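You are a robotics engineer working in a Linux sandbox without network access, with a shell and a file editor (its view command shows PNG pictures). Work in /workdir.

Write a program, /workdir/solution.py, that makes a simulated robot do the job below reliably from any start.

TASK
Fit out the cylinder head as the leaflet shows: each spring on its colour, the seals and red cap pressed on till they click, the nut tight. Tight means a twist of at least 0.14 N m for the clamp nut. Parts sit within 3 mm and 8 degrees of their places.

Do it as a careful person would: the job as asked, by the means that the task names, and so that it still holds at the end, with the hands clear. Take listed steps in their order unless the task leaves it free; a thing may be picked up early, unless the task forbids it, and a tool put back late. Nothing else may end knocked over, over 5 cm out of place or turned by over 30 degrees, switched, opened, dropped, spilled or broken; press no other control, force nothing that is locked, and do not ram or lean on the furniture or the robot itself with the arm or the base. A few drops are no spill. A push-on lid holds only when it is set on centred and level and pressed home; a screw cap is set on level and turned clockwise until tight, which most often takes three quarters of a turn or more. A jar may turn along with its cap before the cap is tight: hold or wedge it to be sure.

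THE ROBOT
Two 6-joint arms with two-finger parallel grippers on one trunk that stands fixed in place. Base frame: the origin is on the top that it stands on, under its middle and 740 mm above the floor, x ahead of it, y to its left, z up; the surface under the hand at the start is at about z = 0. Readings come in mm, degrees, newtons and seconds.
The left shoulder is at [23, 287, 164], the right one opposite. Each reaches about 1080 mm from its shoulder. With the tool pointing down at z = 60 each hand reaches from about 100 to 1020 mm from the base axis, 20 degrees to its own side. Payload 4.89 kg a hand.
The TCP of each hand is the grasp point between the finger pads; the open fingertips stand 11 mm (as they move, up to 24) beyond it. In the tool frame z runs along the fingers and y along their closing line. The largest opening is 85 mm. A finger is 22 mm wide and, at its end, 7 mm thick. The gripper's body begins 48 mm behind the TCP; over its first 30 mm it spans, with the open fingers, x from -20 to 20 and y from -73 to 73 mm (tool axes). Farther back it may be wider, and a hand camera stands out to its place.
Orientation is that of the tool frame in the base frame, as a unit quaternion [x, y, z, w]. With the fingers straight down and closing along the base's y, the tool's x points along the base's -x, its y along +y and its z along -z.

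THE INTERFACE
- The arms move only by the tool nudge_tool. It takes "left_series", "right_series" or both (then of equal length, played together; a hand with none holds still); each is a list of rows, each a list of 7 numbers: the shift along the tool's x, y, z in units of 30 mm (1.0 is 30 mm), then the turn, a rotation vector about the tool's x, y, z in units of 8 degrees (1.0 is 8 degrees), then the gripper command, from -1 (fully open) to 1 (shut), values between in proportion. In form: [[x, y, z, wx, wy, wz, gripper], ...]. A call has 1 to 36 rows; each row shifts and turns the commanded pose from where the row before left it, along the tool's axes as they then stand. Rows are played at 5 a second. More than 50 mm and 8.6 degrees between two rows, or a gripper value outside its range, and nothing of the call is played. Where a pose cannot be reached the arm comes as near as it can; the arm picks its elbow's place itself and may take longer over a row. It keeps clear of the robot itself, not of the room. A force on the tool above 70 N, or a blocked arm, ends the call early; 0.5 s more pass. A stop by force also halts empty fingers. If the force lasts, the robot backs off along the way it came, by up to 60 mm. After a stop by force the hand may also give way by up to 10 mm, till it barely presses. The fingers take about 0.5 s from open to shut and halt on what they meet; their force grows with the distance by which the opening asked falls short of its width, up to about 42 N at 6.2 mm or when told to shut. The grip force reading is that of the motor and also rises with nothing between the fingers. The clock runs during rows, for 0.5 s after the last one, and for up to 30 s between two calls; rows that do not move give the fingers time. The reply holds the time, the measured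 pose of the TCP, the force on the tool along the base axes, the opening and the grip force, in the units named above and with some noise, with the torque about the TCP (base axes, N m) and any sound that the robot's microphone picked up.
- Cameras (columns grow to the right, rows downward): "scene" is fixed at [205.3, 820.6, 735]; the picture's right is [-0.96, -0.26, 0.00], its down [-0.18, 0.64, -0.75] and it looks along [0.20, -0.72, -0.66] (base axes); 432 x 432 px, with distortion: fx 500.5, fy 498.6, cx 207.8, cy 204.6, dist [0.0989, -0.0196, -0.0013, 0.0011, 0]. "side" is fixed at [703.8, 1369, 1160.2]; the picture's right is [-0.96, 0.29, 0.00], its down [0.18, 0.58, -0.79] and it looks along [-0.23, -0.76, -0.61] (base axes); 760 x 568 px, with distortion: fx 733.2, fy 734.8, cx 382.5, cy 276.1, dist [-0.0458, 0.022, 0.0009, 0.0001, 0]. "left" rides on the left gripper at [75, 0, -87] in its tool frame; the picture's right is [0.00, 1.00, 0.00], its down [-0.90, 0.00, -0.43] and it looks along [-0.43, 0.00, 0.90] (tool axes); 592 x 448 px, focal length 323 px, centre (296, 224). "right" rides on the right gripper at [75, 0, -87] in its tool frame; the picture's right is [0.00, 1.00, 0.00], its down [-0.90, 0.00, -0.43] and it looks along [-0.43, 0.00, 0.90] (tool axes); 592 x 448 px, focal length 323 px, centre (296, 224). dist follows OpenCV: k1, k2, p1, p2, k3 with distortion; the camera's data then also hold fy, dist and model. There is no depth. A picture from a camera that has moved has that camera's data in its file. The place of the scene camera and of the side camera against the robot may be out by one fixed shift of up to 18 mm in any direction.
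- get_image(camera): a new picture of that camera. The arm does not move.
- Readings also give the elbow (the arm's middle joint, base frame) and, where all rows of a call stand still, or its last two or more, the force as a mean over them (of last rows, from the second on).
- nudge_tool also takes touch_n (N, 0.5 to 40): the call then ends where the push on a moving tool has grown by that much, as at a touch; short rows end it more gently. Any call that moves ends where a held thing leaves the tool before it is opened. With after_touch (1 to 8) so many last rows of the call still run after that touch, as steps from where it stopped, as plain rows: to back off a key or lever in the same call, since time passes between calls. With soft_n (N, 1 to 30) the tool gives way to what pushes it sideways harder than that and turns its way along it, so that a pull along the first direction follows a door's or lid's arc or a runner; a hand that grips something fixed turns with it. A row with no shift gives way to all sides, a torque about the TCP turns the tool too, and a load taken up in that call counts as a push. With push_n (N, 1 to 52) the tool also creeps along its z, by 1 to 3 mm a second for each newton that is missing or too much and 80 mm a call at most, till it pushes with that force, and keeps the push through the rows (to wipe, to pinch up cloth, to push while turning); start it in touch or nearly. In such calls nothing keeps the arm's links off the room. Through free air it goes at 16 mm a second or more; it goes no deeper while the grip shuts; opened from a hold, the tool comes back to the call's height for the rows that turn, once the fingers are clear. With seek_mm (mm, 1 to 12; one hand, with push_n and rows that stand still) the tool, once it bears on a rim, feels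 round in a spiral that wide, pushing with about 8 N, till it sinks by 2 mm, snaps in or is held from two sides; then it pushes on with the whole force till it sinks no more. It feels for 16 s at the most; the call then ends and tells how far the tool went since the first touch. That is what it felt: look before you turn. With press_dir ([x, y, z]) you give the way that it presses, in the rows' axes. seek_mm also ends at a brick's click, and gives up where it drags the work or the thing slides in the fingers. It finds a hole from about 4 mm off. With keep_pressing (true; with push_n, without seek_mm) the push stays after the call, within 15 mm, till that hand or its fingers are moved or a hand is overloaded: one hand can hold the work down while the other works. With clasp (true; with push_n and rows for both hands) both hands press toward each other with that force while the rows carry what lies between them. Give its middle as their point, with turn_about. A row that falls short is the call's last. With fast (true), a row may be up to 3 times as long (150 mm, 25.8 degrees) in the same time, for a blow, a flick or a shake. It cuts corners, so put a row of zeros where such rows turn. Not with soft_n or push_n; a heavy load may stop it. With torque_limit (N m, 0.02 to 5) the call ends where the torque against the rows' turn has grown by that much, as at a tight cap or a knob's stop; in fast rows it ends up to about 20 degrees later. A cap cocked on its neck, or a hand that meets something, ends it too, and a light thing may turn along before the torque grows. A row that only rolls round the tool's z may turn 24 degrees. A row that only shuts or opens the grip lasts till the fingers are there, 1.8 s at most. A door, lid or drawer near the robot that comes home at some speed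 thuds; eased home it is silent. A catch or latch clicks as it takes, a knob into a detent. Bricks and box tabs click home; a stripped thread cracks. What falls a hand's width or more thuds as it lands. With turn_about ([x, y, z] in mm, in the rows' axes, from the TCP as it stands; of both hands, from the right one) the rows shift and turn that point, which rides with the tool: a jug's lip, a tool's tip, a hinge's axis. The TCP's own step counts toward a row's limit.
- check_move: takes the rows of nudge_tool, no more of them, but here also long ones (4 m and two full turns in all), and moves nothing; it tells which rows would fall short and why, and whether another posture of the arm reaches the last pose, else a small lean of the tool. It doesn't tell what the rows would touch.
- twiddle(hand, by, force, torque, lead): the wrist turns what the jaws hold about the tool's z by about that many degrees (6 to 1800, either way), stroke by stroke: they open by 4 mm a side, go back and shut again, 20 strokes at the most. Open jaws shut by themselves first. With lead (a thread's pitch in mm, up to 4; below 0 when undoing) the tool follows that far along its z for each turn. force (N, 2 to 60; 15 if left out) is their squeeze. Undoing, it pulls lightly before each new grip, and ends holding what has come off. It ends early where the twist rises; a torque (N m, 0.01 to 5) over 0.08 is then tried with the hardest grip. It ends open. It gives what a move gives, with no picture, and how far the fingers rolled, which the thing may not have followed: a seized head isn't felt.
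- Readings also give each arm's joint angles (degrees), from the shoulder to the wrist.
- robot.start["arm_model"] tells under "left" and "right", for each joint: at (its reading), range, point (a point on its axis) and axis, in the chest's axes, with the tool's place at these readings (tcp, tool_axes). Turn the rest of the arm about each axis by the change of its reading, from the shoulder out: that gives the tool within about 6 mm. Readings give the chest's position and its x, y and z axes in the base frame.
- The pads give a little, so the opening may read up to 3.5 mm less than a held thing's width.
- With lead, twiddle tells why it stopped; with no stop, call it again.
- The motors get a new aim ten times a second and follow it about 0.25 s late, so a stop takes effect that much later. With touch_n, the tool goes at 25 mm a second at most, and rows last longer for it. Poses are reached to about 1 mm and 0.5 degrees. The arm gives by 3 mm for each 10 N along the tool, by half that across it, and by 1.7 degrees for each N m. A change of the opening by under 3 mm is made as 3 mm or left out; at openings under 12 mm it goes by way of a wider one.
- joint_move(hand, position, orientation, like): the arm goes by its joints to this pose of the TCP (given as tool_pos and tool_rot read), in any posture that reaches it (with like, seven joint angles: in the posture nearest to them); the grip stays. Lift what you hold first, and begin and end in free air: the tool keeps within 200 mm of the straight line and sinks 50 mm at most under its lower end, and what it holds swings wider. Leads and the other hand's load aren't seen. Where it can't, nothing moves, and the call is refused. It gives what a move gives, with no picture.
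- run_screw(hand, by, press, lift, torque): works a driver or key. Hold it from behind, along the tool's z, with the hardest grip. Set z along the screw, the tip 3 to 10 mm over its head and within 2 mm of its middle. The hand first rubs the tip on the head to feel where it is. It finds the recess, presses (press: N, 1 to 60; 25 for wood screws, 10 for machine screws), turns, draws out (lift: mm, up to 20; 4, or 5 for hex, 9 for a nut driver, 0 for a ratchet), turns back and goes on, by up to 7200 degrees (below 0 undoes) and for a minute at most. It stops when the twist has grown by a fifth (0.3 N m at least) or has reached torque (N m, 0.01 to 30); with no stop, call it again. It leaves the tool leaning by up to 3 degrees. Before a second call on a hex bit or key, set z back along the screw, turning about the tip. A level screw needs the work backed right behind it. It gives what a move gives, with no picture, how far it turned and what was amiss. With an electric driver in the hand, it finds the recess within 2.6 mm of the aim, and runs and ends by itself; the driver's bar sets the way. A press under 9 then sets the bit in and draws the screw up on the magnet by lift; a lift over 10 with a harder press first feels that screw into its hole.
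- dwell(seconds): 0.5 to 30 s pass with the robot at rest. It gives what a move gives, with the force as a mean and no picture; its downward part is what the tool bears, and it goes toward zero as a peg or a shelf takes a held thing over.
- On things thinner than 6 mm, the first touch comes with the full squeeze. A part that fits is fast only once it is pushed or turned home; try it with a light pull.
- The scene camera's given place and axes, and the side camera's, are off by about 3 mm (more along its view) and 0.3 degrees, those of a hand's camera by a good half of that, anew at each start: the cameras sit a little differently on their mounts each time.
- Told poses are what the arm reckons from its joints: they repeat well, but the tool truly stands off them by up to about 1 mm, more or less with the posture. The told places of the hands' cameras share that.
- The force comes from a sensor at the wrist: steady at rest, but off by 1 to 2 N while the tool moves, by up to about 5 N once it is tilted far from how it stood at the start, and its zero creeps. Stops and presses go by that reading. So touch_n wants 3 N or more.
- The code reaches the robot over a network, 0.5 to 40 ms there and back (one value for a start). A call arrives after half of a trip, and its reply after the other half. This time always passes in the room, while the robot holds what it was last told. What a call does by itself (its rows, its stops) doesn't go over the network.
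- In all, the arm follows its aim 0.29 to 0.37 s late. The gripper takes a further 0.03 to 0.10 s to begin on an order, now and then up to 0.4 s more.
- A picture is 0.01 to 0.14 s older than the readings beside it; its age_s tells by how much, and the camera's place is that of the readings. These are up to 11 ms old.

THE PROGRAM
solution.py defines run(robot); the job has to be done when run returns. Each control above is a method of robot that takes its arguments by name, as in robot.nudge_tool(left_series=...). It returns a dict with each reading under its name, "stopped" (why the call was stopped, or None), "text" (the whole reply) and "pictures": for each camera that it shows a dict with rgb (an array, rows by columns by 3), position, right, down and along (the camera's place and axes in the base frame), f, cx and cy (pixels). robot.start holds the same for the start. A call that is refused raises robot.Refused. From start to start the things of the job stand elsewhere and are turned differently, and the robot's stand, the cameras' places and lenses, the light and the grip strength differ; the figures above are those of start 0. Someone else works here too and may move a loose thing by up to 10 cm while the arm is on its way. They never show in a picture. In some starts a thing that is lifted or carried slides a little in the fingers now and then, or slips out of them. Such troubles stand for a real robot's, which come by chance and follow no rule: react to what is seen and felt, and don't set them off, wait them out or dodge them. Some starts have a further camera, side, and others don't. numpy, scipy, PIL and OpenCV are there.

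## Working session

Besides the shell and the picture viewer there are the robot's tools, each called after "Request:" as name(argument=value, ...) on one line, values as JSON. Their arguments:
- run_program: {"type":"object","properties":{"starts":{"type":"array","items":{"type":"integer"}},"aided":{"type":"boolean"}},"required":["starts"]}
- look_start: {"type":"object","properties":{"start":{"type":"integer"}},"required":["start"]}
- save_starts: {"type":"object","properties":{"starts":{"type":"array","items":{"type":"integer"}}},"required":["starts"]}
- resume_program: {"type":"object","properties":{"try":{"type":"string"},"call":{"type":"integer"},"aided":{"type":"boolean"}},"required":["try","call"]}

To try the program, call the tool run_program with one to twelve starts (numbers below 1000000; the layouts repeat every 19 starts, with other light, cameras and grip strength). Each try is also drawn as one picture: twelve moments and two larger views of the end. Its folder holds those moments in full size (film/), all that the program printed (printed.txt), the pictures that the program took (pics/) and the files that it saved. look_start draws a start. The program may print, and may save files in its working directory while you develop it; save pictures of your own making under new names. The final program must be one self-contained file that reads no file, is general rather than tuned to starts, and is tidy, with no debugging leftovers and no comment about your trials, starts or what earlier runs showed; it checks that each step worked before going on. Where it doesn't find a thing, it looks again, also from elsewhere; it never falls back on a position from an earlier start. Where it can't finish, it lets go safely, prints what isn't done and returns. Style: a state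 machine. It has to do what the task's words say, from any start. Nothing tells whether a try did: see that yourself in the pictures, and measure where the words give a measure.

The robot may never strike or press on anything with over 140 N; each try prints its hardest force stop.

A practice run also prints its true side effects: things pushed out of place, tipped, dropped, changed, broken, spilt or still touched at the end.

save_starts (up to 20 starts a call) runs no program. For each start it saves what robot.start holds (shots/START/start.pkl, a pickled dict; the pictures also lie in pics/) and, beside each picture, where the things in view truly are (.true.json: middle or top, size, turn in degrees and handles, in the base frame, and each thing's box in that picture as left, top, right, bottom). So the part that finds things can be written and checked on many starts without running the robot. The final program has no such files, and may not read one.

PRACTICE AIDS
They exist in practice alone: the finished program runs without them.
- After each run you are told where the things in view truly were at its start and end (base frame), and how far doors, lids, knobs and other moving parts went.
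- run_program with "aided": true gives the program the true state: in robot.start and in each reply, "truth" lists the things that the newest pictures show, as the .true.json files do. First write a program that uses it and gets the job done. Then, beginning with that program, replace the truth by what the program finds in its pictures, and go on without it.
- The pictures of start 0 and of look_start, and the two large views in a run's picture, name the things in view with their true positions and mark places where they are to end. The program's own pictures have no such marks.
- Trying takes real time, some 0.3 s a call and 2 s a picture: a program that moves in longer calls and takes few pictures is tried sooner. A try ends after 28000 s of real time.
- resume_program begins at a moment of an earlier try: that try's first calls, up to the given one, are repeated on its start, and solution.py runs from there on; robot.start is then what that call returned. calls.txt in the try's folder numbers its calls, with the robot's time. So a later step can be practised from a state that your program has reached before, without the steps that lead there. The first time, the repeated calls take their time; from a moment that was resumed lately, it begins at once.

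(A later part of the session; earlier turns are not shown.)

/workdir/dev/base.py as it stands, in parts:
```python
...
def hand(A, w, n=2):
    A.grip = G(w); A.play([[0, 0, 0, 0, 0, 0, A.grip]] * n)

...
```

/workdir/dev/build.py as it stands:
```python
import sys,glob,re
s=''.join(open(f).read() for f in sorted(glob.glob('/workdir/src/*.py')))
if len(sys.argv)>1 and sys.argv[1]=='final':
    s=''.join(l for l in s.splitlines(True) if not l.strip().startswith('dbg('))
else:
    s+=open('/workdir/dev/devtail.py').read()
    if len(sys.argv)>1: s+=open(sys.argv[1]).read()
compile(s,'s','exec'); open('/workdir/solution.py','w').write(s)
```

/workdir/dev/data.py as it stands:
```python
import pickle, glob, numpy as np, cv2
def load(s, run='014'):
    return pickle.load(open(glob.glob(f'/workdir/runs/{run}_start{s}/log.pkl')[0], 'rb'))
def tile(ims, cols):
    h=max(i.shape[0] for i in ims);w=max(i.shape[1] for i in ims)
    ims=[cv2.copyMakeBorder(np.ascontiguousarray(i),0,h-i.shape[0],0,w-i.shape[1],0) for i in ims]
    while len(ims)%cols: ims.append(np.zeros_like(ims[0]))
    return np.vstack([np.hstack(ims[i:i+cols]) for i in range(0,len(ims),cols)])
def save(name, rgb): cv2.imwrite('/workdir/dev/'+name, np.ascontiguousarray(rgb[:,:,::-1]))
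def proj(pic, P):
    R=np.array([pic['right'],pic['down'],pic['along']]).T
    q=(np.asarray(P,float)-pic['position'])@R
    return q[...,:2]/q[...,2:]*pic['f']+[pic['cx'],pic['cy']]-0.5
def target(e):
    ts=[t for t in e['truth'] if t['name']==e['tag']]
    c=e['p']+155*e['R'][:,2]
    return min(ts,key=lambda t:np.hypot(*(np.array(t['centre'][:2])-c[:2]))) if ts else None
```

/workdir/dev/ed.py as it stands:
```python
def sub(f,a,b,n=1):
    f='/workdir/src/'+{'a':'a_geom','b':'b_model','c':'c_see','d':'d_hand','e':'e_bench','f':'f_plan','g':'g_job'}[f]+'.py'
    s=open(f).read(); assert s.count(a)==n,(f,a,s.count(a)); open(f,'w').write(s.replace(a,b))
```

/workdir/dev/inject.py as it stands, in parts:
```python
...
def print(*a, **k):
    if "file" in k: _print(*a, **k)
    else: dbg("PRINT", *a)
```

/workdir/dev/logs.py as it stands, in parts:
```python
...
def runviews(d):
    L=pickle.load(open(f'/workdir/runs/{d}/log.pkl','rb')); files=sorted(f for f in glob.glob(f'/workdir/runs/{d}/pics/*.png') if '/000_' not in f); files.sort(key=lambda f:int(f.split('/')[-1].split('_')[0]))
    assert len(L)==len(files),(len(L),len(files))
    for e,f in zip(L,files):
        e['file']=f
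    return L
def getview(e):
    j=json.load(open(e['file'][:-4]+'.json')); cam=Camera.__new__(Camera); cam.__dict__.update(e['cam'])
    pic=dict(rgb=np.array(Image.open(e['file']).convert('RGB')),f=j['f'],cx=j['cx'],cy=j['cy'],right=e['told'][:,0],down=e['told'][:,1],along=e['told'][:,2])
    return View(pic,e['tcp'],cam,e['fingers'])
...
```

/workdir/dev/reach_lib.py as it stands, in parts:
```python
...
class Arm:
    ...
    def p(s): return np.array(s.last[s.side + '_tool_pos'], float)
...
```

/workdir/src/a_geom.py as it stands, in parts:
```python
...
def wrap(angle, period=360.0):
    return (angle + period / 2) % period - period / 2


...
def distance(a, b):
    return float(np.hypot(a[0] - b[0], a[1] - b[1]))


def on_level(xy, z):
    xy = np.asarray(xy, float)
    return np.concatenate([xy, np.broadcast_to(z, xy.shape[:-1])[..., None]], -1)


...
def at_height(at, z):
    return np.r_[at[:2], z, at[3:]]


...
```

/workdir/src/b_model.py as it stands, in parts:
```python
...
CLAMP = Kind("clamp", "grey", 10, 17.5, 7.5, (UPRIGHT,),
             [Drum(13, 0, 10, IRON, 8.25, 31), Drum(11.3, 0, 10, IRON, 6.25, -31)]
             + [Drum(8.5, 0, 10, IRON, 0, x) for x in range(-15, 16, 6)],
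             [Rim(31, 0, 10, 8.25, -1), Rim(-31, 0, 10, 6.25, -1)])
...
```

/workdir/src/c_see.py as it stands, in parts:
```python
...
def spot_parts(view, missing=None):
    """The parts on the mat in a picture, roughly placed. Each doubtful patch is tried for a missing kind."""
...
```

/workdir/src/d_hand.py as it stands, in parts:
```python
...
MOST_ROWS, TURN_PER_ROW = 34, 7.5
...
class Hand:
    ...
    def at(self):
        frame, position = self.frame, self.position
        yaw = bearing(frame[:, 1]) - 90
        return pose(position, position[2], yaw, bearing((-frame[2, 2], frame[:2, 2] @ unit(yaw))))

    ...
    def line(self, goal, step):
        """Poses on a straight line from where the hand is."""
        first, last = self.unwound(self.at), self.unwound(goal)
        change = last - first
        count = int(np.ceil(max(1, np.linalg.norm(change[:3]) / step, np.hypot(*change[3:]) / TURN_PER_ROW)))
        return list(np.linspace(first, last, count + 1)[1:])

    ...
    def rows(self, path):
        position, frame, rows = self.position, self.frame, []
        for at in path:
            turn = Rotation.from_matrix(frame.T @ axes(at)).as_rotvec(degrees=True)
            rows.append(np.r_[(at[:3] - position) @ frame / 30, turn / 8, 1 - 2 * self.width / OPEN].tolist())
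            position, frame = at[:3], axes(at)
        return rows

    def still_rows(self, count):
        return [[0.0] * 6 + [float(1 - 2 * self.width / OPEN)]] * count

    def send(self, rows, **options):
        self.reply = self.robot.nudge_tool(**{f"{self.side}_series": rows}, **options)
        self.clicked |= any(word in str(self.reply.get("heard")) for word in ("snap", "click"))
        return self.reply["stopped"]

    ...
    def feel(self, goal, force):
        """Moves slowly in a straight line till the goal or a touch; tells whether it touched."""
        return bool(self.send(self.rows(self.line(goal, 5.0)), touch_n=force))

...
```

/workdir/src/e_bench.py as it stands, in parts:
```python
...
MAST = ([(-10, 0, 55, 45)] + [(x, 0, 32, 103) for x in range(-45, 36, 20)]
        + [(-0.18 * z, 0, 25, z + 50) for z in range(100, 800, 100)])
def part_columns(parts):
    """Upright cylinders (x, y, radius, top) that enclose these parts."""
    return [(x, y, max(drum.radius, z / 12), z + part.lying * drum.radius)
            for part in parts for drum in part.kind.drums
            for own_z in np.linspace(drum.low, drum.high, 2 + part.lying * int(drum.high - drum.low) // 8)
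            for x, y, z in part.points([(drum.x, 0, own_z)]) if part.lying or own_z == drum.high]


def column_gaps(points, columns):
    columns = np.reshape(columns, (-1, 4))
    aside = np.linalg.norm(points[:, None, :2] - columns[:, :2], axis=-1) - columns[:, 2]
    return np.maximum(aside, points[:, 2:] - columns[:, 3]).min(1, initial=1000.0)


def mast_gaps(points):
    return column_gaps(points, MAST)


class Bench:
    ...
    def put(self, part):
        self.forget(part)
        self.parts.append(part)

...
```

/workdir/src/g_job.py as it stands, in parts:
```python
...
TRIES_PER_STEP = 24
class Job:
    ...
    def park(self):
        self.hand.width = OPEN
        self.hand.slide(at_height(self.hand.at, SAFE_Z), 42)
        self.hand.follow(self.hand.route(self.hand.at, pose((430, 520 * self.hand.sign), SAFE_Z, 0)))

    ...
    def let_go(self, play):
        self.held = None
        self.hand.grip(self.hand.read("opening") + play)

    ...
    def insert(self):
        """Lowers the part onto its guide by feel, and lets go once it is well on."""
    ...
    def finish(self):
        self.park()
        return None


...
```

```bash
cd /workdir; ls runs | tail -8; python dev/brief.py 031 300; grep -n "injector" runs/031_start5/dbg.txt | head -60 | cut -c1-220
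```

```text
030_start15
030_start5
030_start8
031_start11
031_start15
031_start16
031_start2
031_start5
031_start2 LEFT 4 retainer put_d 
  268 DROP blue spring [283 -18 215] from head [-37 33] searc r90/0.79 put_d r90/0.84 
  318 SLIP pick searc r90/0.8 put_d 
  348 SLIP put_down searc r90/0.78 put_d 
  437 DROP blue spring [291 5 202] from head [-30 56] searc 
  498 DROP yellow spring [347 7 184] from head [28 58] searc r90/0.83 put_d r90/0.85 r90/0.84 put_d 
  620 DROP yellow spring [336 -4 190] from head [16 47] searc 
  677 DROP retainer [287 -1 164] from head [-32 50] searc put_d 
  785 DROP retainer [303 2 187] from head [-17 53] searc 828:stray 6 165 [321.99 -9.62 67.5 ] 216.0 0.72 <830 inspect: the retainer is out of reach> searc 866:stray 6 165 [321.99 -9.62 67.5 ] 216.0 0.72 <869 inspect: the retainer is out of reach> searc 905:stray 6 165 [321.99 -9.62 67.5 ] 216.0 0.71
031_start5 LEFT 1 injector <115 pick: the fingers did not close on the seal> searc put_d 
  340 DROP blue spring [351 3 197] from head [32 52] searc 
  408 DROP blue spring [316 27 183] from head [-4 77] searc 
  470 DROP yellow spring [360 -15 192] from head [40 35] searc 
  534 DROP yellow spring [327 -6 186] from head [8 44] searc r90/0.83 put_d 
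  639 DROP retainer [350 -15 190] from head [31 35] searc 
  704 DROP retainer [353 -2 176] from head [34 48] searc put_d r180/0.8 r180/0.65 
  809 SLIP pick searc r180/0.73 r180/0.72 put_d r90/0.33 
  868 DROP retainer [350 8 162] from head [31 58] searc r180/0.76 r180/0.69 put_d r90/0.37 r180/0.9 r180/0.81 
  971 SLIP pick searc r180/0.8 r180/0.74 put_d 
  1004 SLIP put_down searc r180/0.73 r180/0.61 put_d r90/0.15 
  1071 DROP retainer [364 -5 161] from head [45 44] searc 
  1148 DROP injector [345 -86 278] from head [25 -36] searc r87/0.74 r87/0.77 <1171 pick: the fingers did not close on the injector> searc r87/0.76 
  1197 SLIP pick searc r87/0.76 r87/0.78 put_d r87/0.71 r87/0.74 put_d r87/0.74 r87/0.77 put_d r87/0.72 r87/0.79 put_d r87/0.73 r87/0.8 put_d r87/0.72 r87/0.78 put_d r87/0.75 r87/0.79 put_d r87/0.72 r87/0.77 put_d r87/0.75 r87/0.8 put_d r87/0.73 r87/0.79 put_d r87/0.77 r87/0.79 put_d r87/0.73 r87/0.
031_start11 DONE put_d 
  187 SLIP pick searc r180/0.85 r180/0.86 put_d r94/0.81 put_d 
  379 SLIP pick searc r90/0.81 <404 pick: the fingers did not close on the blue spring> searc 
  430 SLIP pick searc r90/0.8 put_d r90/0.76 put_d r90/0.76 put_d 
  575 DROP blue spring [317 30 216] from head [-53 30] searc r90/0.73 
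  603 SLIP pick searc r90/0.76 put_d r90/0.81 put_d 
  727 SLIP pick searc 
  757 SLIP pick searc r90/0.84 put_d r90/0.82 put_d 
  881 DROP yellow spring [402 38 195] from head [33 37] searc r90/0.82 put_d 
  932 SLIP pick searc r90/0.82 r90/0.83 put_d 
  1025 DROP retainer [402 36 193] from head [32 36] 
  1090 DROP retainer [340 57 181] from head [-30 56] r180/0.85 r180/0.74 put_d r90/0.1 
  1192 DROP retainer [427 28 171] from head [57 27] r180/0.85 r180/0.8 put_d r90/0.24 
  1288 DROP retainer [386 44 178] from head [16 44] r0/0.52 put_d r0/0.57 <1340 pick: the fingers did not close on the retainer> searc r180/0.5 <1371 pick: the fingers did not close on the retainer> searc 
  1451 DROP injector [395 -36 280] from head [25 -37] searc r87/0.71 put_d r87/0.74 stand
031_start15 DONE 
  257 DROP blue spring [409 60 189] from head [38 60] searc r90/0.75 put_d 
  387 DROP blue spring [347 57 202] from head [-23 56] searc r90/0.77 put_d r90/0.81 put_d 
  505 DROP yellow spring [398 58 187] from head [28 58] searc 
  576 DROP yellow spring [378 66 170] from head [8 66] searc r90/0.83 put_d 
  677 DROP retainer [402 37 192] from head [32 36] searc put_d 
  775 DROP retainer [337 34 192] from head [-33 34] searc 814:stray 6 135 [290.91 74.58 76.5 ] 332.31 0.73 put_d 
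  903 DROP retainer [312 -23 215] from head [-59 -23] searc put_d 
  1006 DROP retainer [319 -32 186] from head [-51 -33] searc r180/0.85 r180/0.72 put_d r90/0.33 
  1105 DROP injector [394 -36 279] from head [24 -36] searc 1146:stray 6 150 [503.85 64.79 103.5 ] 40.0 0.15 1180:stray 6 90 [365.75 -89.07 67.5 ] 0.0 0.15 r87/0.73 r87/0.76 stand
031_start16 DONE put_d 
  265 SLIP carry 
  265 DROP blue spring [410 247 145] from head [41 247] searc r90/0.81 put_d 
  352 DROP blue spring [336 34 211] from head [-33 34] searc r90/0.74 put_d r90/0.84 put_d 
  462 DROP yellow spring [427 27 188] from head [57 27] searc put_d r90/0.82 r90/0.8 put_d 
  589 DROP yellow spring [397 37 185] from head [27 37] searc r90/0.86 put_d 
  674 DROP retainer [370 65 171] from head [0 65] searc 
  743 DROP retainer [338 34 192] from head [-32 35] searc 
  804 DROP retainer [364 70 164] from head [-6 71] searc r180/0.84 r180/0.76 put_d 
  838 SLIP put_down searc r180/0.84 r180/0.81 put_d <885 put_down: the right arm fell short of its goal> <887 recover: the right arm fell short of its goal> <898 inspect: the right arm finds no way to its goal> r180/0.23 
  978 DROP retainer [413 24 174] from head [44 24] searc 1018:stray 6 165 [473.21 -15.83 9.37] 72.0 0.65 put_d r180/0.73 put_d r90/0.34 
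  1126 DROP injector [393 -36 279] from head [23 -36] searc 1161:stray 6 105 [395.58 -21.7 115.5 ] 105.88 0.44 put_d r87/0.75 r87/0.76 stand
451:1122 state choose injector
452:1125 state inspect injector
453:1126 plan injector [ 400.08 -240.64  106.34] 0 Grasp(at=array([ 400.08, -240.64,  136.36,  361.34,    0.  ]), width=14, opening=np.float64(28.0), swing=None)
454:1130 plan injector [ 399.99 -239.74  106.34] 0 Grasp(at=array([ 399.99, -239.74,  136.36,  361.34,    0.  ]), width=14, opening=np.float64(28.0), swing=None)
455:1130 state pick injector
457:1146 state carry injector
458:1148 ODD injected drop injector [345. -86. 278.] from head [ 25. -36.]
460:1149 state recover injector
461:1151 state choose injector
462:1151 state search injector
463:1154 state choose injector
464:1154 state inspect injector
465:1155 plan injector [ 329.13 -253.83  115.91] 87 Grasp(at=array([ 311.24, -217.  ,   33.49,  295.91,    0.  ]), width=14, opening=np.float64(28.000000000000018), swing=0)
467:1159 plan injector [ 327.05 -250.2   295.91] 87 Grasp(at=array([ 335.99, -268.58,   22.08,  295.91,  -59.  ]), width=18, opening=np.float64(32.00000000000001), swing=87)
469:1163 plan injector [ 327.05 -248.64  295.91] 87 Grasp(at=array([ 335.99, -267.03,   22.08,  295.91,  -59.  ]), width=18, opening=np.float64(32.00000000000001), swing=87)
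470:1163 state pick injector
472:1171 PRINT Setback: the fingers did not close on the injector
473:1171 state recover injector
474:1173 state choose injector
475:1173 state search injector
476:1176 state choose injector
477:1176 state inspect injector
478:1177 plan injector [ 327.44 -248.15  296.6 ] 87 Grasp(at=array([ 333.26, -259.78,   29.14,  476.6 ,   28.  ]), width=18, opening=np.float64(32.00000000000003), swing=-87)
480:1181 plan injector [ 327.44 -248.67  296.6 ] 87 Grasp(at=array([ 333.26, -260.3 ,   29.14,  476.6 ,   28.  ]), width=18, opening=np.float64(32.00000000000003), swing=-87)
481:1181 state pick injector
485:1197 state recover injector
486:1199 state choose injector
487:1199 state search injector
488:1205 state choose injector
489:1205 state inspect injector
490:1206 plan injector [ 332.08 -259.03  116.85] 87 Grasp(at=array([ 310.88, -217.15,   33.49,  296.85,    0.  ]), width=14, opening=np.float64(28.000000000000004), swing=0)
492:1210 plan injector [ 330.52 -255.4   296.85] 87 Grasp(at=array([ 335.04, -264.32,   31.39,  296.85,    0.  ]), width=18, opening=np.float64(32.0), swing=0)
494:1214 plan injector [ 330.   -254.88  296.85] 87 Grasp(at=array([ 331.81, -258.45,   31.39,  311.85,    0.  ]), width=18, opening=np.float64(40.98737669699912), swing=0)
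495:1214 state pick injector
497:1226 state put_down injector
500:1235 state choose injector
501:1235 state inspect injector
502:1236 plan injector [ 359.93 -429.51  -63.16] 87 Grasp(at=array([ 365.81, -441.11,   29.14,  116.84,   28.  ]), width=18, opening=np.float64(32.00000000000001), swing=-87)
504:1240 plan injector [ 357.86 -428.47  -48.16] 87 Grasp(at=array([ 360.52, -431.45,   31.39,  -48.16,    0.  ]), width=18, opening=np.float64(32.0), swing=0)
506:1244 plan injector [ 358.38 -430.03  -48.16] 87 Grasp(at=array([ 361.04, -433.01,   31.39,  -33.16,    0.  ]), width=18, opening=np.float64(40.98737669699913), swing=0)
507:1244 state pick injector
509:1258 state put_down injector
512:1267 state choose injector
513:1267 state inspect injector
514:1268 plan injector [ 450.15 -369.98  -48.17] 87 Grasp(at=array([ 458.82, -379.67,   29.14,  131.83,   28.  ]), width=18, opening=np.float64(32.00000000000001), swing=-87)
516:1272 plan injector [ 448.59 -370.5   -33.17] 87 Grasp(at=array([ 451.94, -372.68,   31.39,  -33.17,    0.  ]), width=18, opening=np.float64(32.00000000000001), swing=0)
518:1276 plan injector [ 449.63 -371.02  -33.17] 87 Grasp(at=array([ 452.98, -373.2 ,   31.39,  -18.17,    0.  ]), width=18, opening=np.float64(40.987376696999135), swing=0)
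519:1276 state pick injector
521:1288 state put_down injector
524:1297 state choose injector
525:1297 state inspect injector
526:1298 plan injector [ 540.2  -280.54  -33.14] 87 Grasp(at=array([ 551.09, -287.65,   29.14,  146.86,   28.  ]), width=18, opening=np.float64(32.00000000000001), swing=-87)
528:1302 plan injector [ 538.13 -281.58  -18.14] 87 Grasp(at=array([ 541.92, -282.82,   31.39,  -18.14,    0.  ]), width=18, opening=np.float64(32.00000000000001), swing=0)
530:1306 plan injector [ 539.16 -281.58  -18.14] 87 Grasp(at=array([ 542.96, -282.82,   31.39,   -3.14,    0.  ]), width=18, opening=np.float64(40.98737669699913), swing=0)
531:1306 state pick injector
533:1315 state put_down injector
536:1324 state choose injector
537:1324 state inspect injector
538:1325 plan injector [ 599.51 -190.46  -18.03] 87 Grasp(at=array([ 611.87, -194.49,   29.14,  161.97,   28.  ]), width=18, opening=np.float64(32.00000000000001), swing=-87)
540:1329 plan injector [ 598.47 -190.98   -3.03] 87 Grasp(at=array([ 602.46, -191.19,   31.39,   -3.03,    0.  ]), width=18, opening=np.float64(32.00000000000001), swing=0)
```

```bash
cd /workdir; cat dev/logs.py dev/show.py dev/stray.py dev/ed.py; sed -n 498,512p runs/031_start5/dbg.txt | cut -c1-250; ls runs/031_start5/pics | tail -5
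```

```text
from lib import *
import json
from PIL import Image
def runviews(d):
    L=pickle.load(open(f'/workdir/runs/{d}/log.pkl','rb')); files=sorted(f for f in glob.glob(f'/workdir/runs/{d}/pics/*.png') if '/000_' not in f); files.sort(key=lambda f:int(f.split('/')[-1].split('_')[0]))
    assert len(L)==len(files),(len(L),len(files))
    for e,f in zip(L,files):
        e['file']=f
    return L
def getview(e):
    j=json.load(open(e['file'][:-4]+'.json')); cam=Camera.__new__(Camera); cam.__dict__.update(e['cam'])
    pic=dict(rgb=np.array(Image.open(e['file']).convert('RGB')),f=j['f'],cx=j['cx'],cy=j['cy'],right=e['told'][:,0],down=e['told'][:,1],along=e['told'][:,2])
    return View(pic,e['tcp'],cam,e['fingers'])
def crop(v,xyz,half_mm=20,size=110):
    c=v.pixel(np.array(xyz,float)); k=v.focal/np.linalg.norm(v.eye-xyz)*half_mm
    M=np.array([[-2*k/size,0,c[0]+k],[0,-2*k/size,c[1]+k]])
    return cv2.warpAffine(v.rgb,M,(size,size),flags=cv2.INTER_CUBIC|cv2.WARP_INVERSE_MAP).clip(0,255).astype(np.uint8)
import sys
from logs import *
from data import tile,save
def show(specs,half=45,size=240,cols=6):
    ims=[]
    for d,ns,xyz in specs:
        L=runviews(d)
        for n in ns:
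            e=min(L,key=lambda e:abs(e['n']-n)); v=getview(e)
            im=crop(v,np.array(xyz,float),half,size) if xyz is not None else v.rgb.astype(np.uint8)
            im=np.ascontiguousarray(im); cv2.putText(im,f"{d[-7:]} {e['n']}",(3,12),0,0.4,(255,255,255),1); ims.append(im)
    save('v.png',tile(ims,cols))
from logs import *
import time,re
def bench_for(d,n,done):
    T=open(f'/workdir/runs/{d}/dbg.txt').read().splitlines()
    h=[l for l in T if re.match(r'\d+ (head|calibrated)',l) and int(l.split()[0])<=n][-1]
    b=Bench([np.array([60,420.]),np.array([60,-420.])]); b.head=np.array(re.search(r'\[(.*?)\]',h)[1].split(),float)
    for s in STEPS[:done]: b.note_fitted(s)
    return b
def test(d,n0,n1,done,kind,centre=None):
    L=[e for e in runviews(d) if n0<=e['n']<=n1]; b=bench_for(d,n0,done)
    tr={}
    for e in L:
        for t in e['truth']:
            if t['name'] in NAME: tr[(t['name'],*t['centre'])]=t
    K={k.name:k for k in KINDS}
    b.holder=Part(HOLDER,np.r_[b.head[:2]+(80,-190),0])
    cands=[]
    for t in tr.values():
        k=K[NAME[t['name']]]
        if t['tilt']<2 and abs(t['centre'][2]-k.height/2)<2: b.parts.append(Part(k,np.r_[t['centre'][:2],t['yaw']+90]))
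        elif k is kind: cands.append((t['centre'],t['tilt']))
    t0=time.time(); p=b.find_stray([getview(e) for e in L],kind,b.head[:2] if centre is None else centre)
    print(d,len(L),kind.name,'mid',p.middle,'tilt',p.tilt,'yaw',p.place[2],'q %.2f'%p.quality,'t %.0f'%(time.time()-t0),min(cands,key=lambda c:np.linalg.norm(c[0]-p.middle),default=None))
if __name__=='__main__':
    test('030_start5',628,652,7,YELLOW_SPRING)
    test('030_start15',550,571,5,BLUE_SPRING)
    test('030_start15',257,284,4,BLUE_SPRING)
    test('030_start8',807,828,9,RETAINER)
    test('030_start8',687,720,8,RETAINER)
    test('030_start11',620,641,7,YELLOW_SPRING)
    test('027_start18',857,900,12,INJECTOR,(220,-100))
    test('027_start13',756,800,12,INJECTOR,(320,-120))
def sub(f,a,b,n=1):
    f='/workdir/src/'+{'a':'a_geom','b':'b_model','c':'c_see','d':'d_hand','e':'e_bench','f':'f_plan','g':'g_job'}[f]+'.py'
    s=open(f).read(); assert s.count(a)==n,(f,a,s.count(a)); open(f,'w').write(s.replace(a,b))
1228 set down at [ 361.57 -433.59   31.44  -48.01    0.  ]
1232 put down [-0.07  0.49 -0.14  0.    0.  ]
1235 state choose injector
1235 state inspect injector
1236 plan injector [ 359.93 -429.51  -63.16] 87 Grasp(at=array([ 365.81, -441.11,   29.14,  116.84,   28.  ]), width=18, opening=np.float64(32.00000000000001), swing=-87)
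1239 recognised 87 [ 357.86 -428.47  -48.16] 0.71
1240 plan injector [ 357.86 -428.47  -48.16] 87 Grasp(at=array([ 360.52, -431.45,   31.39,  -48.16,    0.  ]), width=18, opening=np.float64(32.0), swing=0)
1243 recognised 87 [ 358.38 -430.03  -48.16] 0.74
1244 plan injector [ 358.38 -430.03  -48.16] 87 Grasp(at=array([ 361.04, -433.01,   31.39,  -33.16,    0.  ]), width=18, opening=np.float64(40.98737669699913), swing=0)
1244 state pick injector
1257 gripped [-0.34  0.01  0.41] 18.9 41.8 [-0.5 -1.   1.4]
1258 state put_down injector
1260 set down at [ 452.32 -372.97   31.8   -33.24    0.  ]
1264 put down [ 0.08  0.07  0.2  -0.    0.25]
1267 state choose injector
969_left.png
973_left.json
973_left.png
987_left.json
987_left.png
```

```bash
cd /workdir/dev; cat lib.py | head -30; python build.py; cat > /tmp/t.py <<'E'
import sys; sys.path.insert(0,'/workdir/dev')
from logs import *
L=runviews('031_start5')
for e in L:
    if 1150<e['n']<1310:
        v=getview(e)
        print(e['n'],[(p.kind.name,p.place.round().tolist(),p.tilt,round(p.quality,2)) for p in spot_parts(v) if abs(p.place[1]+330)<150 and 250<p.place[0]<600])
E
python /tmp/t.py
```

```text
import sys; sys.path.insert(0,'/workdir/dev')
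from data import *
import glob as _g
exec(compile(''.join(open(f).read() for f in sorted(_g.glob('/workdir/src/*.py'))),'sol','exec'))
np.set_printoptions(precision=2,suppress=True,linewidth=200)
def mkview(e,cam):
    k=gripper_points(e['w']); return View(e['pic'],e['p'],cam,[e['p']+k[(sd*k[:,1]>0)&(k[:,2]>-40)]@e['R'].T for sd in(-1,1)])
def views(s,run='014'):
    L=load(s,run); out={}
    for side in('left','right'):
        E=[e for e in L if e['side']==side]
        cam=Camera(E[0]['pic'],E[0]['p']); cam.mat=commonest_colour([e['pic']['rgb'] for e in E if e['tag']=='survey'])
        for e in E: e['view']=mkview(e,cam)
        out[side]=E
    return out
def calibrated(s,run='014',verbose=False):
    V=views(s,run)
    for side in V:
        vs=[e['view'] for e in V[side] if e['tag']=='head']
        g=[fit_rims([v],HEAD_RIMS,[find_head(v)[1]],(3,2.5))[0] for v in vs]
        m0=vs[0].camera.mount
        p,sh=fit_rims(vs,HEAD_RIMS,g,(3,1.5,1),True)
        for e in V[side]: e['head']=p
        if verbose:
            per=np.array([fit_rims([v],HEAD_RIMS,[p],(2,1))[0]-p for v in vs])
            print(s,side,p,round(sh,2),vs[0].camera.mount-m0,'per',np.abs(per).max(0))
    return V
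NAME={'stem seal':'seal','inlet spring':'blue spring','exhaust spring':'yellow spring','valve retainer':'retainer','pencil injector':'injector','injector clamp':'clamp','clamp nut':'nut','injector cap':'cap'}
def quick(s,run='014'):
    V=views(s,run); M=pickle.load(open(f'/workdir/dev/mounts{run}.pkl','rb'))[s]
1154 [('holder', [401.0, -241.0, 129.0], 0, np.float64(0.97)), ('nut', [293.0, -319.0, 94.0], 0, np.float64(0.95)), ('cap', [252.0, -292.0, 85.0], 0, np.float64(0.82)), ('injector', [329.0, -254.0, 116.0], 87, np.float64(0.68)), ('clamp', [339.0, -275.0, 116.0], 0, np.float64(0.66))]
1158 [('holder', [401.0, -241.0, 142.0], 0, np.float64(0.97)), ('cap', [252.0, -292.0, 80.0], 0, np.float64(0.82)), ('nut', [294.0, -322.0, 71.0], 0, np.float64(0.69)), ('clamp', [340.0, -275.0, 116.0], 0, np.float64(0.69))]
1162 [('holder', [400.0, -237.0, 93.0], 0, np.float64(0.94)), ('cap', [252.0, -291.0, 139.0], 0, np.float64(0.84)), ('clamp', [327.0, -249.0, 116.0], 0, np.float64(0.65)), ('nut', [290.0, -314.0, 151.0], 0, np.float64(0.54))]
1176 [('holder', [400.0, -238.0, 94.0], 0, np.float64(0.96)), ('nut', [293.0, -317.0, 138.0], 0, np.float64(0.94)), ('cap', [252.0, -291.0, 145.0], 0, np.float64(0.74))]
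1180 [('holder', [400.0, -237.0, 95.0], 0, np.float64(0.94)), ('cap', [252.0, -291.0, 141.0], 0, np.float64(0.86)), ('clamp', [327.0, -249.0, 116.0], 0, np.float64(0.65)), ('nut', [289.0, -314.0, 158.0], 0, np.float64(0.52))]
1202 [('holder', [400.0, -238.0, 97.0], 0, np.float64(0.97)), ('nut', [293.0, -317.0, 137.0], 0, np.float64(0.9)), ('cap', [252.0, -291.0, 137.0], 0, np.float64(0.79)), ('clamp', [331.0, -257.0, 117.0], 0, np.float64(0.61))]
1205 [('holder', [400.0, -239.0, 70.0], 0, np.float64(0.98)), ('clamp', [340.0, -274.0, 117.0], 0, np.float64(0.71)), ('injector', [332.0, -259.0, 117.0], 87, np.float64(0.68))]
1209 [('holder', [401.0, -241.0, 142.0], 0, np.float64(0.97)), ('cap', [253.0, -292.0, 83.0], 0, np.float64(0.84)), ('clamp', [344.0, -281.0, 117.0], 0, np.float64(0.7)), ('nut', [293.0, -322.0, 87.0], 0, np.float64(0.67))]
1213 [('holder', [401.0, -240.0, 155.0], 0, np.float64(0.98)), ('cap', [252.0, -292.0, 63.0], 0, np.float64(0.86)), ('nut', [293.0, -321.0, 80.0], 0, np.float64(0.79)), ('clamp', [342.0, -278.0, 117.0], 0, np.float64(0.72))]
1239 [('holder', [398.0, -236.0, 101.0], 0, np.float64(0.89)), ('cap', [251.0, -290.0, 123.0], 0, np.float64(0.75)), ('clamp', [359.0, -428.0, 133.0], 0, np.float64(0.65))]
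1243 [('clamp', [376.0, -449.0, 132.0], 0, np.float64(0.71))]
1271 [('holder', [396.0, -234.0, 123.0], 0, np.float64(0.9)), ('cap', [250.0, -291.0, 145.0], 0, np.float64(0.75)), ('clamp', [450.0, -370.0, 147.0], 0, np.float64(0.66))]
1275 [('clamp', [471.0, -385.0, 147.0], 0, np.float64(0.72))]
1301 [('holder', [394.0, -237.0, 154.0], 0, np.float64(0.91)), ('clamp', [540.0, -281.0, 162.0], 0, np.float64(0.65))]
1305 [('clamp', [564.0, -290.0, 162.0], 0, np.float64(0.74))]
```

```bash
cd /workdir; ls runs/031_start2 runs/031_start2/film; tail -20 runs/031_start2/printed.txt; grep -n "felt\|sought\| top " runs/031_start2/dbg.txt | cut -c1-160 | head -40
```

```text
runs/031_start2:
calls.txt
dbg.txt
film
film.png
log.pkl
pics
printed.txt
solution.py

runs/031_start2/film:
00_0s.png
01_36s.png
02_107s.png
03_154s.png
04_222s.png
05_354s.png
06_496s.png
07_756s.png
08_883s.png
09_1035s.png
10_1276s.png
11_1465s.png
15:88 felt [ 0.27 -0.21 24.2 ] [-0.3  0.2  0. ]
18:89 sought [-0.15  0.06 -0.29] [0.6 0.3 1. ]
34:131 felt [-0.52  0.05 23.8 ] [-0.3  1.4 -1.3]
37:132 sought [-0.71  0.3  -0.1 ] [0.8 0.2 1.3]
64:195 felt [-0.14 -0.09 16.7 ] [ 0.2  0.9 -0.6]
67:196 sought [-0.17  0.2  -0.3 ] [ 0.6 -0.6  0.2]
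84:241 felt [-0.24  0.17 23.5 ] [-0.6 -0.2  0. ]
87:242 sought [-0.53  0.43 -0.2 ] [ 0.3 -0.5  1.9]
163:401 felt [ 0.19  0.31 -0.3 ] [-0.1 -0.4  1.4]
166:412 top True [-0.26  0.72 -0.06] 20.8
191:470 felt [-0.24  0.35 -0.1 ] [ 0.8 -1.3  1.4]
194:481 top True [-0.01  0.25 -0.06] 21.6
219:533 felt [ 0.17  0.27 -0.1 ] [ 0.6 -0.5  1.3]
222:544 top True [-0.12  0.47 -0.06] 21.2
269:654 felt [ 0.37 -0.56  0.1 ] [ 0.6 -0.2  0.9]
272:662 top True [ 0.2  -0.08  0.04] 21.2
296:722 felt [-0.12 -0.03  0.1 ] [ 0.2 -0.5  0.5]
299:731 top True [ 0.26 -0.44 -0.17] 15.6
```

View /workdir/runs/031_start2/film.png

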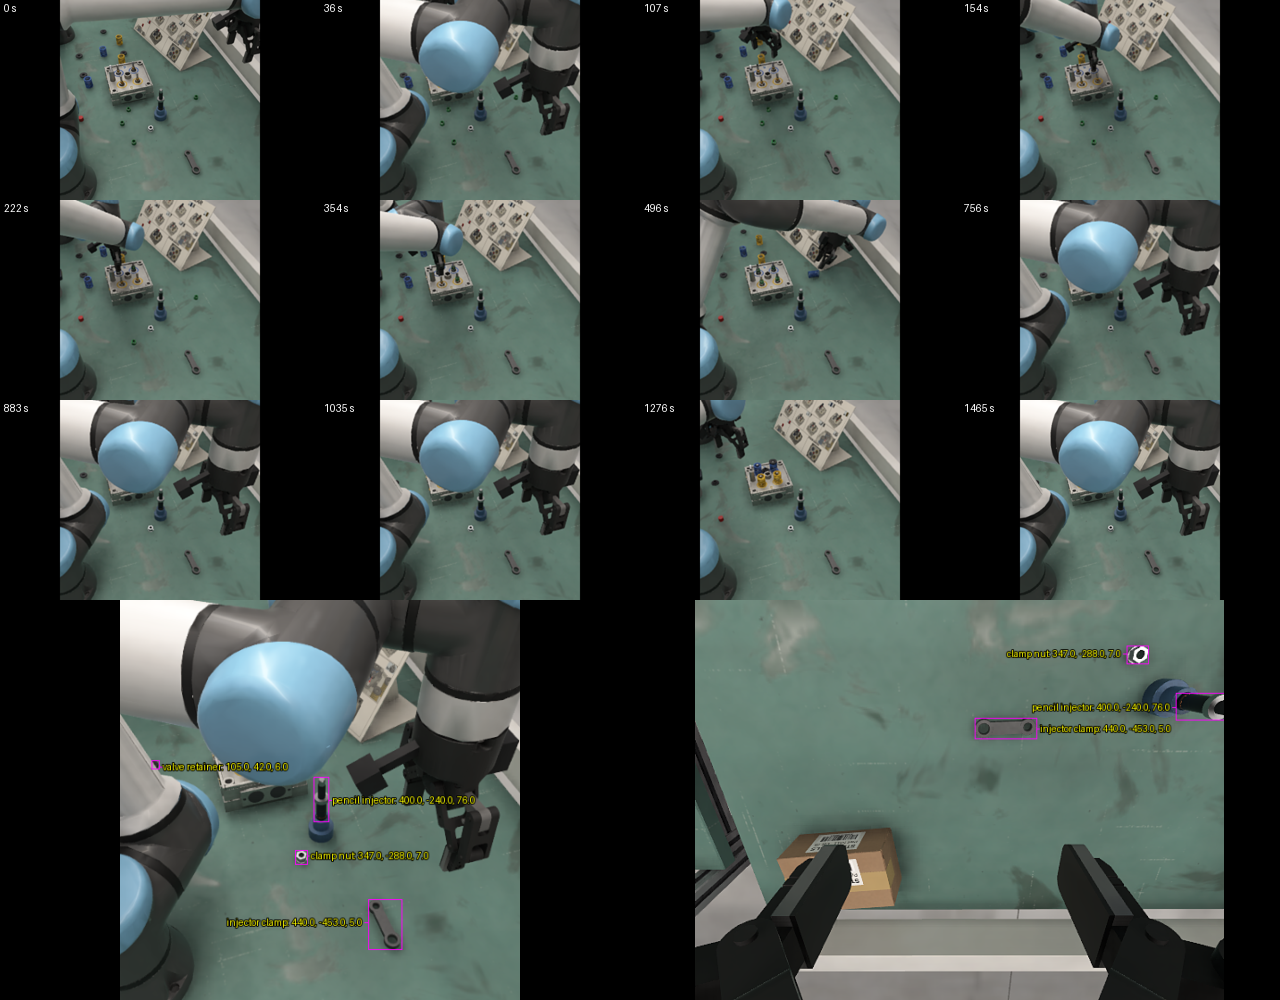

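```bash
cd /workdir/dev; cat > /tmp/e.py <<'E'
import sys; sys.path.insert(0,'/workdir/dev')
from ed import sub
sub('e','''def mast_gaps(points):
    return column_gaps(points, MAST)
''','''def mast_gaps(points):
    return column_gaps(points, MAST)


def overlap(*pair):
    """Whether two parts take up the same room, and so are one thing seen twice."""
    return distance(pair[0].place, pair[1].place) < 15 or any(
        column_gaps(on_level([one.place[:2]], 0.0), part_columns([other]))[0] < 0 for one, other in (pair, pair[::-1]))
''')
sub('e','''            rivals = [other for other in self.parts if distance(other.place, part.place) < 15]
            if all(part.quality > other.quality for other in rivals):
                self.put(part)
''','''            rivals = [other for other in self.parts if overlap(other, part)]
            if all((part.kind is missing, part.quality) > (other.kind is missing, other.quality) for other in rivals):
                self.put(part)
''')
sub('e','''        self.parts = [other for other in self.parts if distance(other.place, part.place) >= 15]''',
'''        self.parts = [other for other in self.parts if not overlap(other, part)]''')
sub('g','''        if part.kind is CLAMP and width == CLAMP.width:
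            part = part._replace(place=part.place - (0, 0, wrap(part.place[2] - at[3], 180)))
''','''        if part.lying or part.kind is CLAMP and width == CLAMP.width:
            part = part._replace(place=part.place - (0, 0, wrap(part.place[2] - at[3], 90)))
''')
sub('d','''        return bool(self.send(self.rows(self.line(goal, 5.0)), touch_n=force))
''','''        return any(self.send(self.rows(piece), touch_n=force) for piece in pieces(self.line(goal, 5.0)))
''')
sub('d','''        for first in range(0, len(path), MOST_ROWS):
            if self.send(self.rows(path[first:first + MOST_ROWS]) + self.still_rows(1)):
''','''        for piece in pieces(path):
            if self.send(self.rows(piece) + self.still_rows(1)):
''')
sub('d','''class Hand:
''','''def pieces(path):
    """A path cut into pieces that each fit into one call."""
    return [path[first:first + MOST_ROWS] for first in range(0, len(path), MOST_ROWS)]


class Hand:
''')
sub('g','''        if holding:
            self.on_head = False
            return self.put_back
        if self.tries > TRIES_PER_STEP:
            return self.finish
''','''        if self.tries > TRIES_PER_STEP + (2 if holding else 0):
            return self.finish
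        if holding:
            self.on_head = False
            return self.put_back
''')
sub('g','''    def finish(self):
        self.park()
''','''    def finish(self):
        """Lets go of what is still held where it touches down, and gets the hand clear."""
        if self.held:
            self.hand.feel(at_height(self.hand.at, 0), 4)
            self.let_go(14)
        self.park()
''')
sub('g','TRIES_PER_STEP + 5','TRIES_PER_STEP + 8')
E
python /tmp/e.py; cd ..; python dev/build.py
```

```text
(no output)
```

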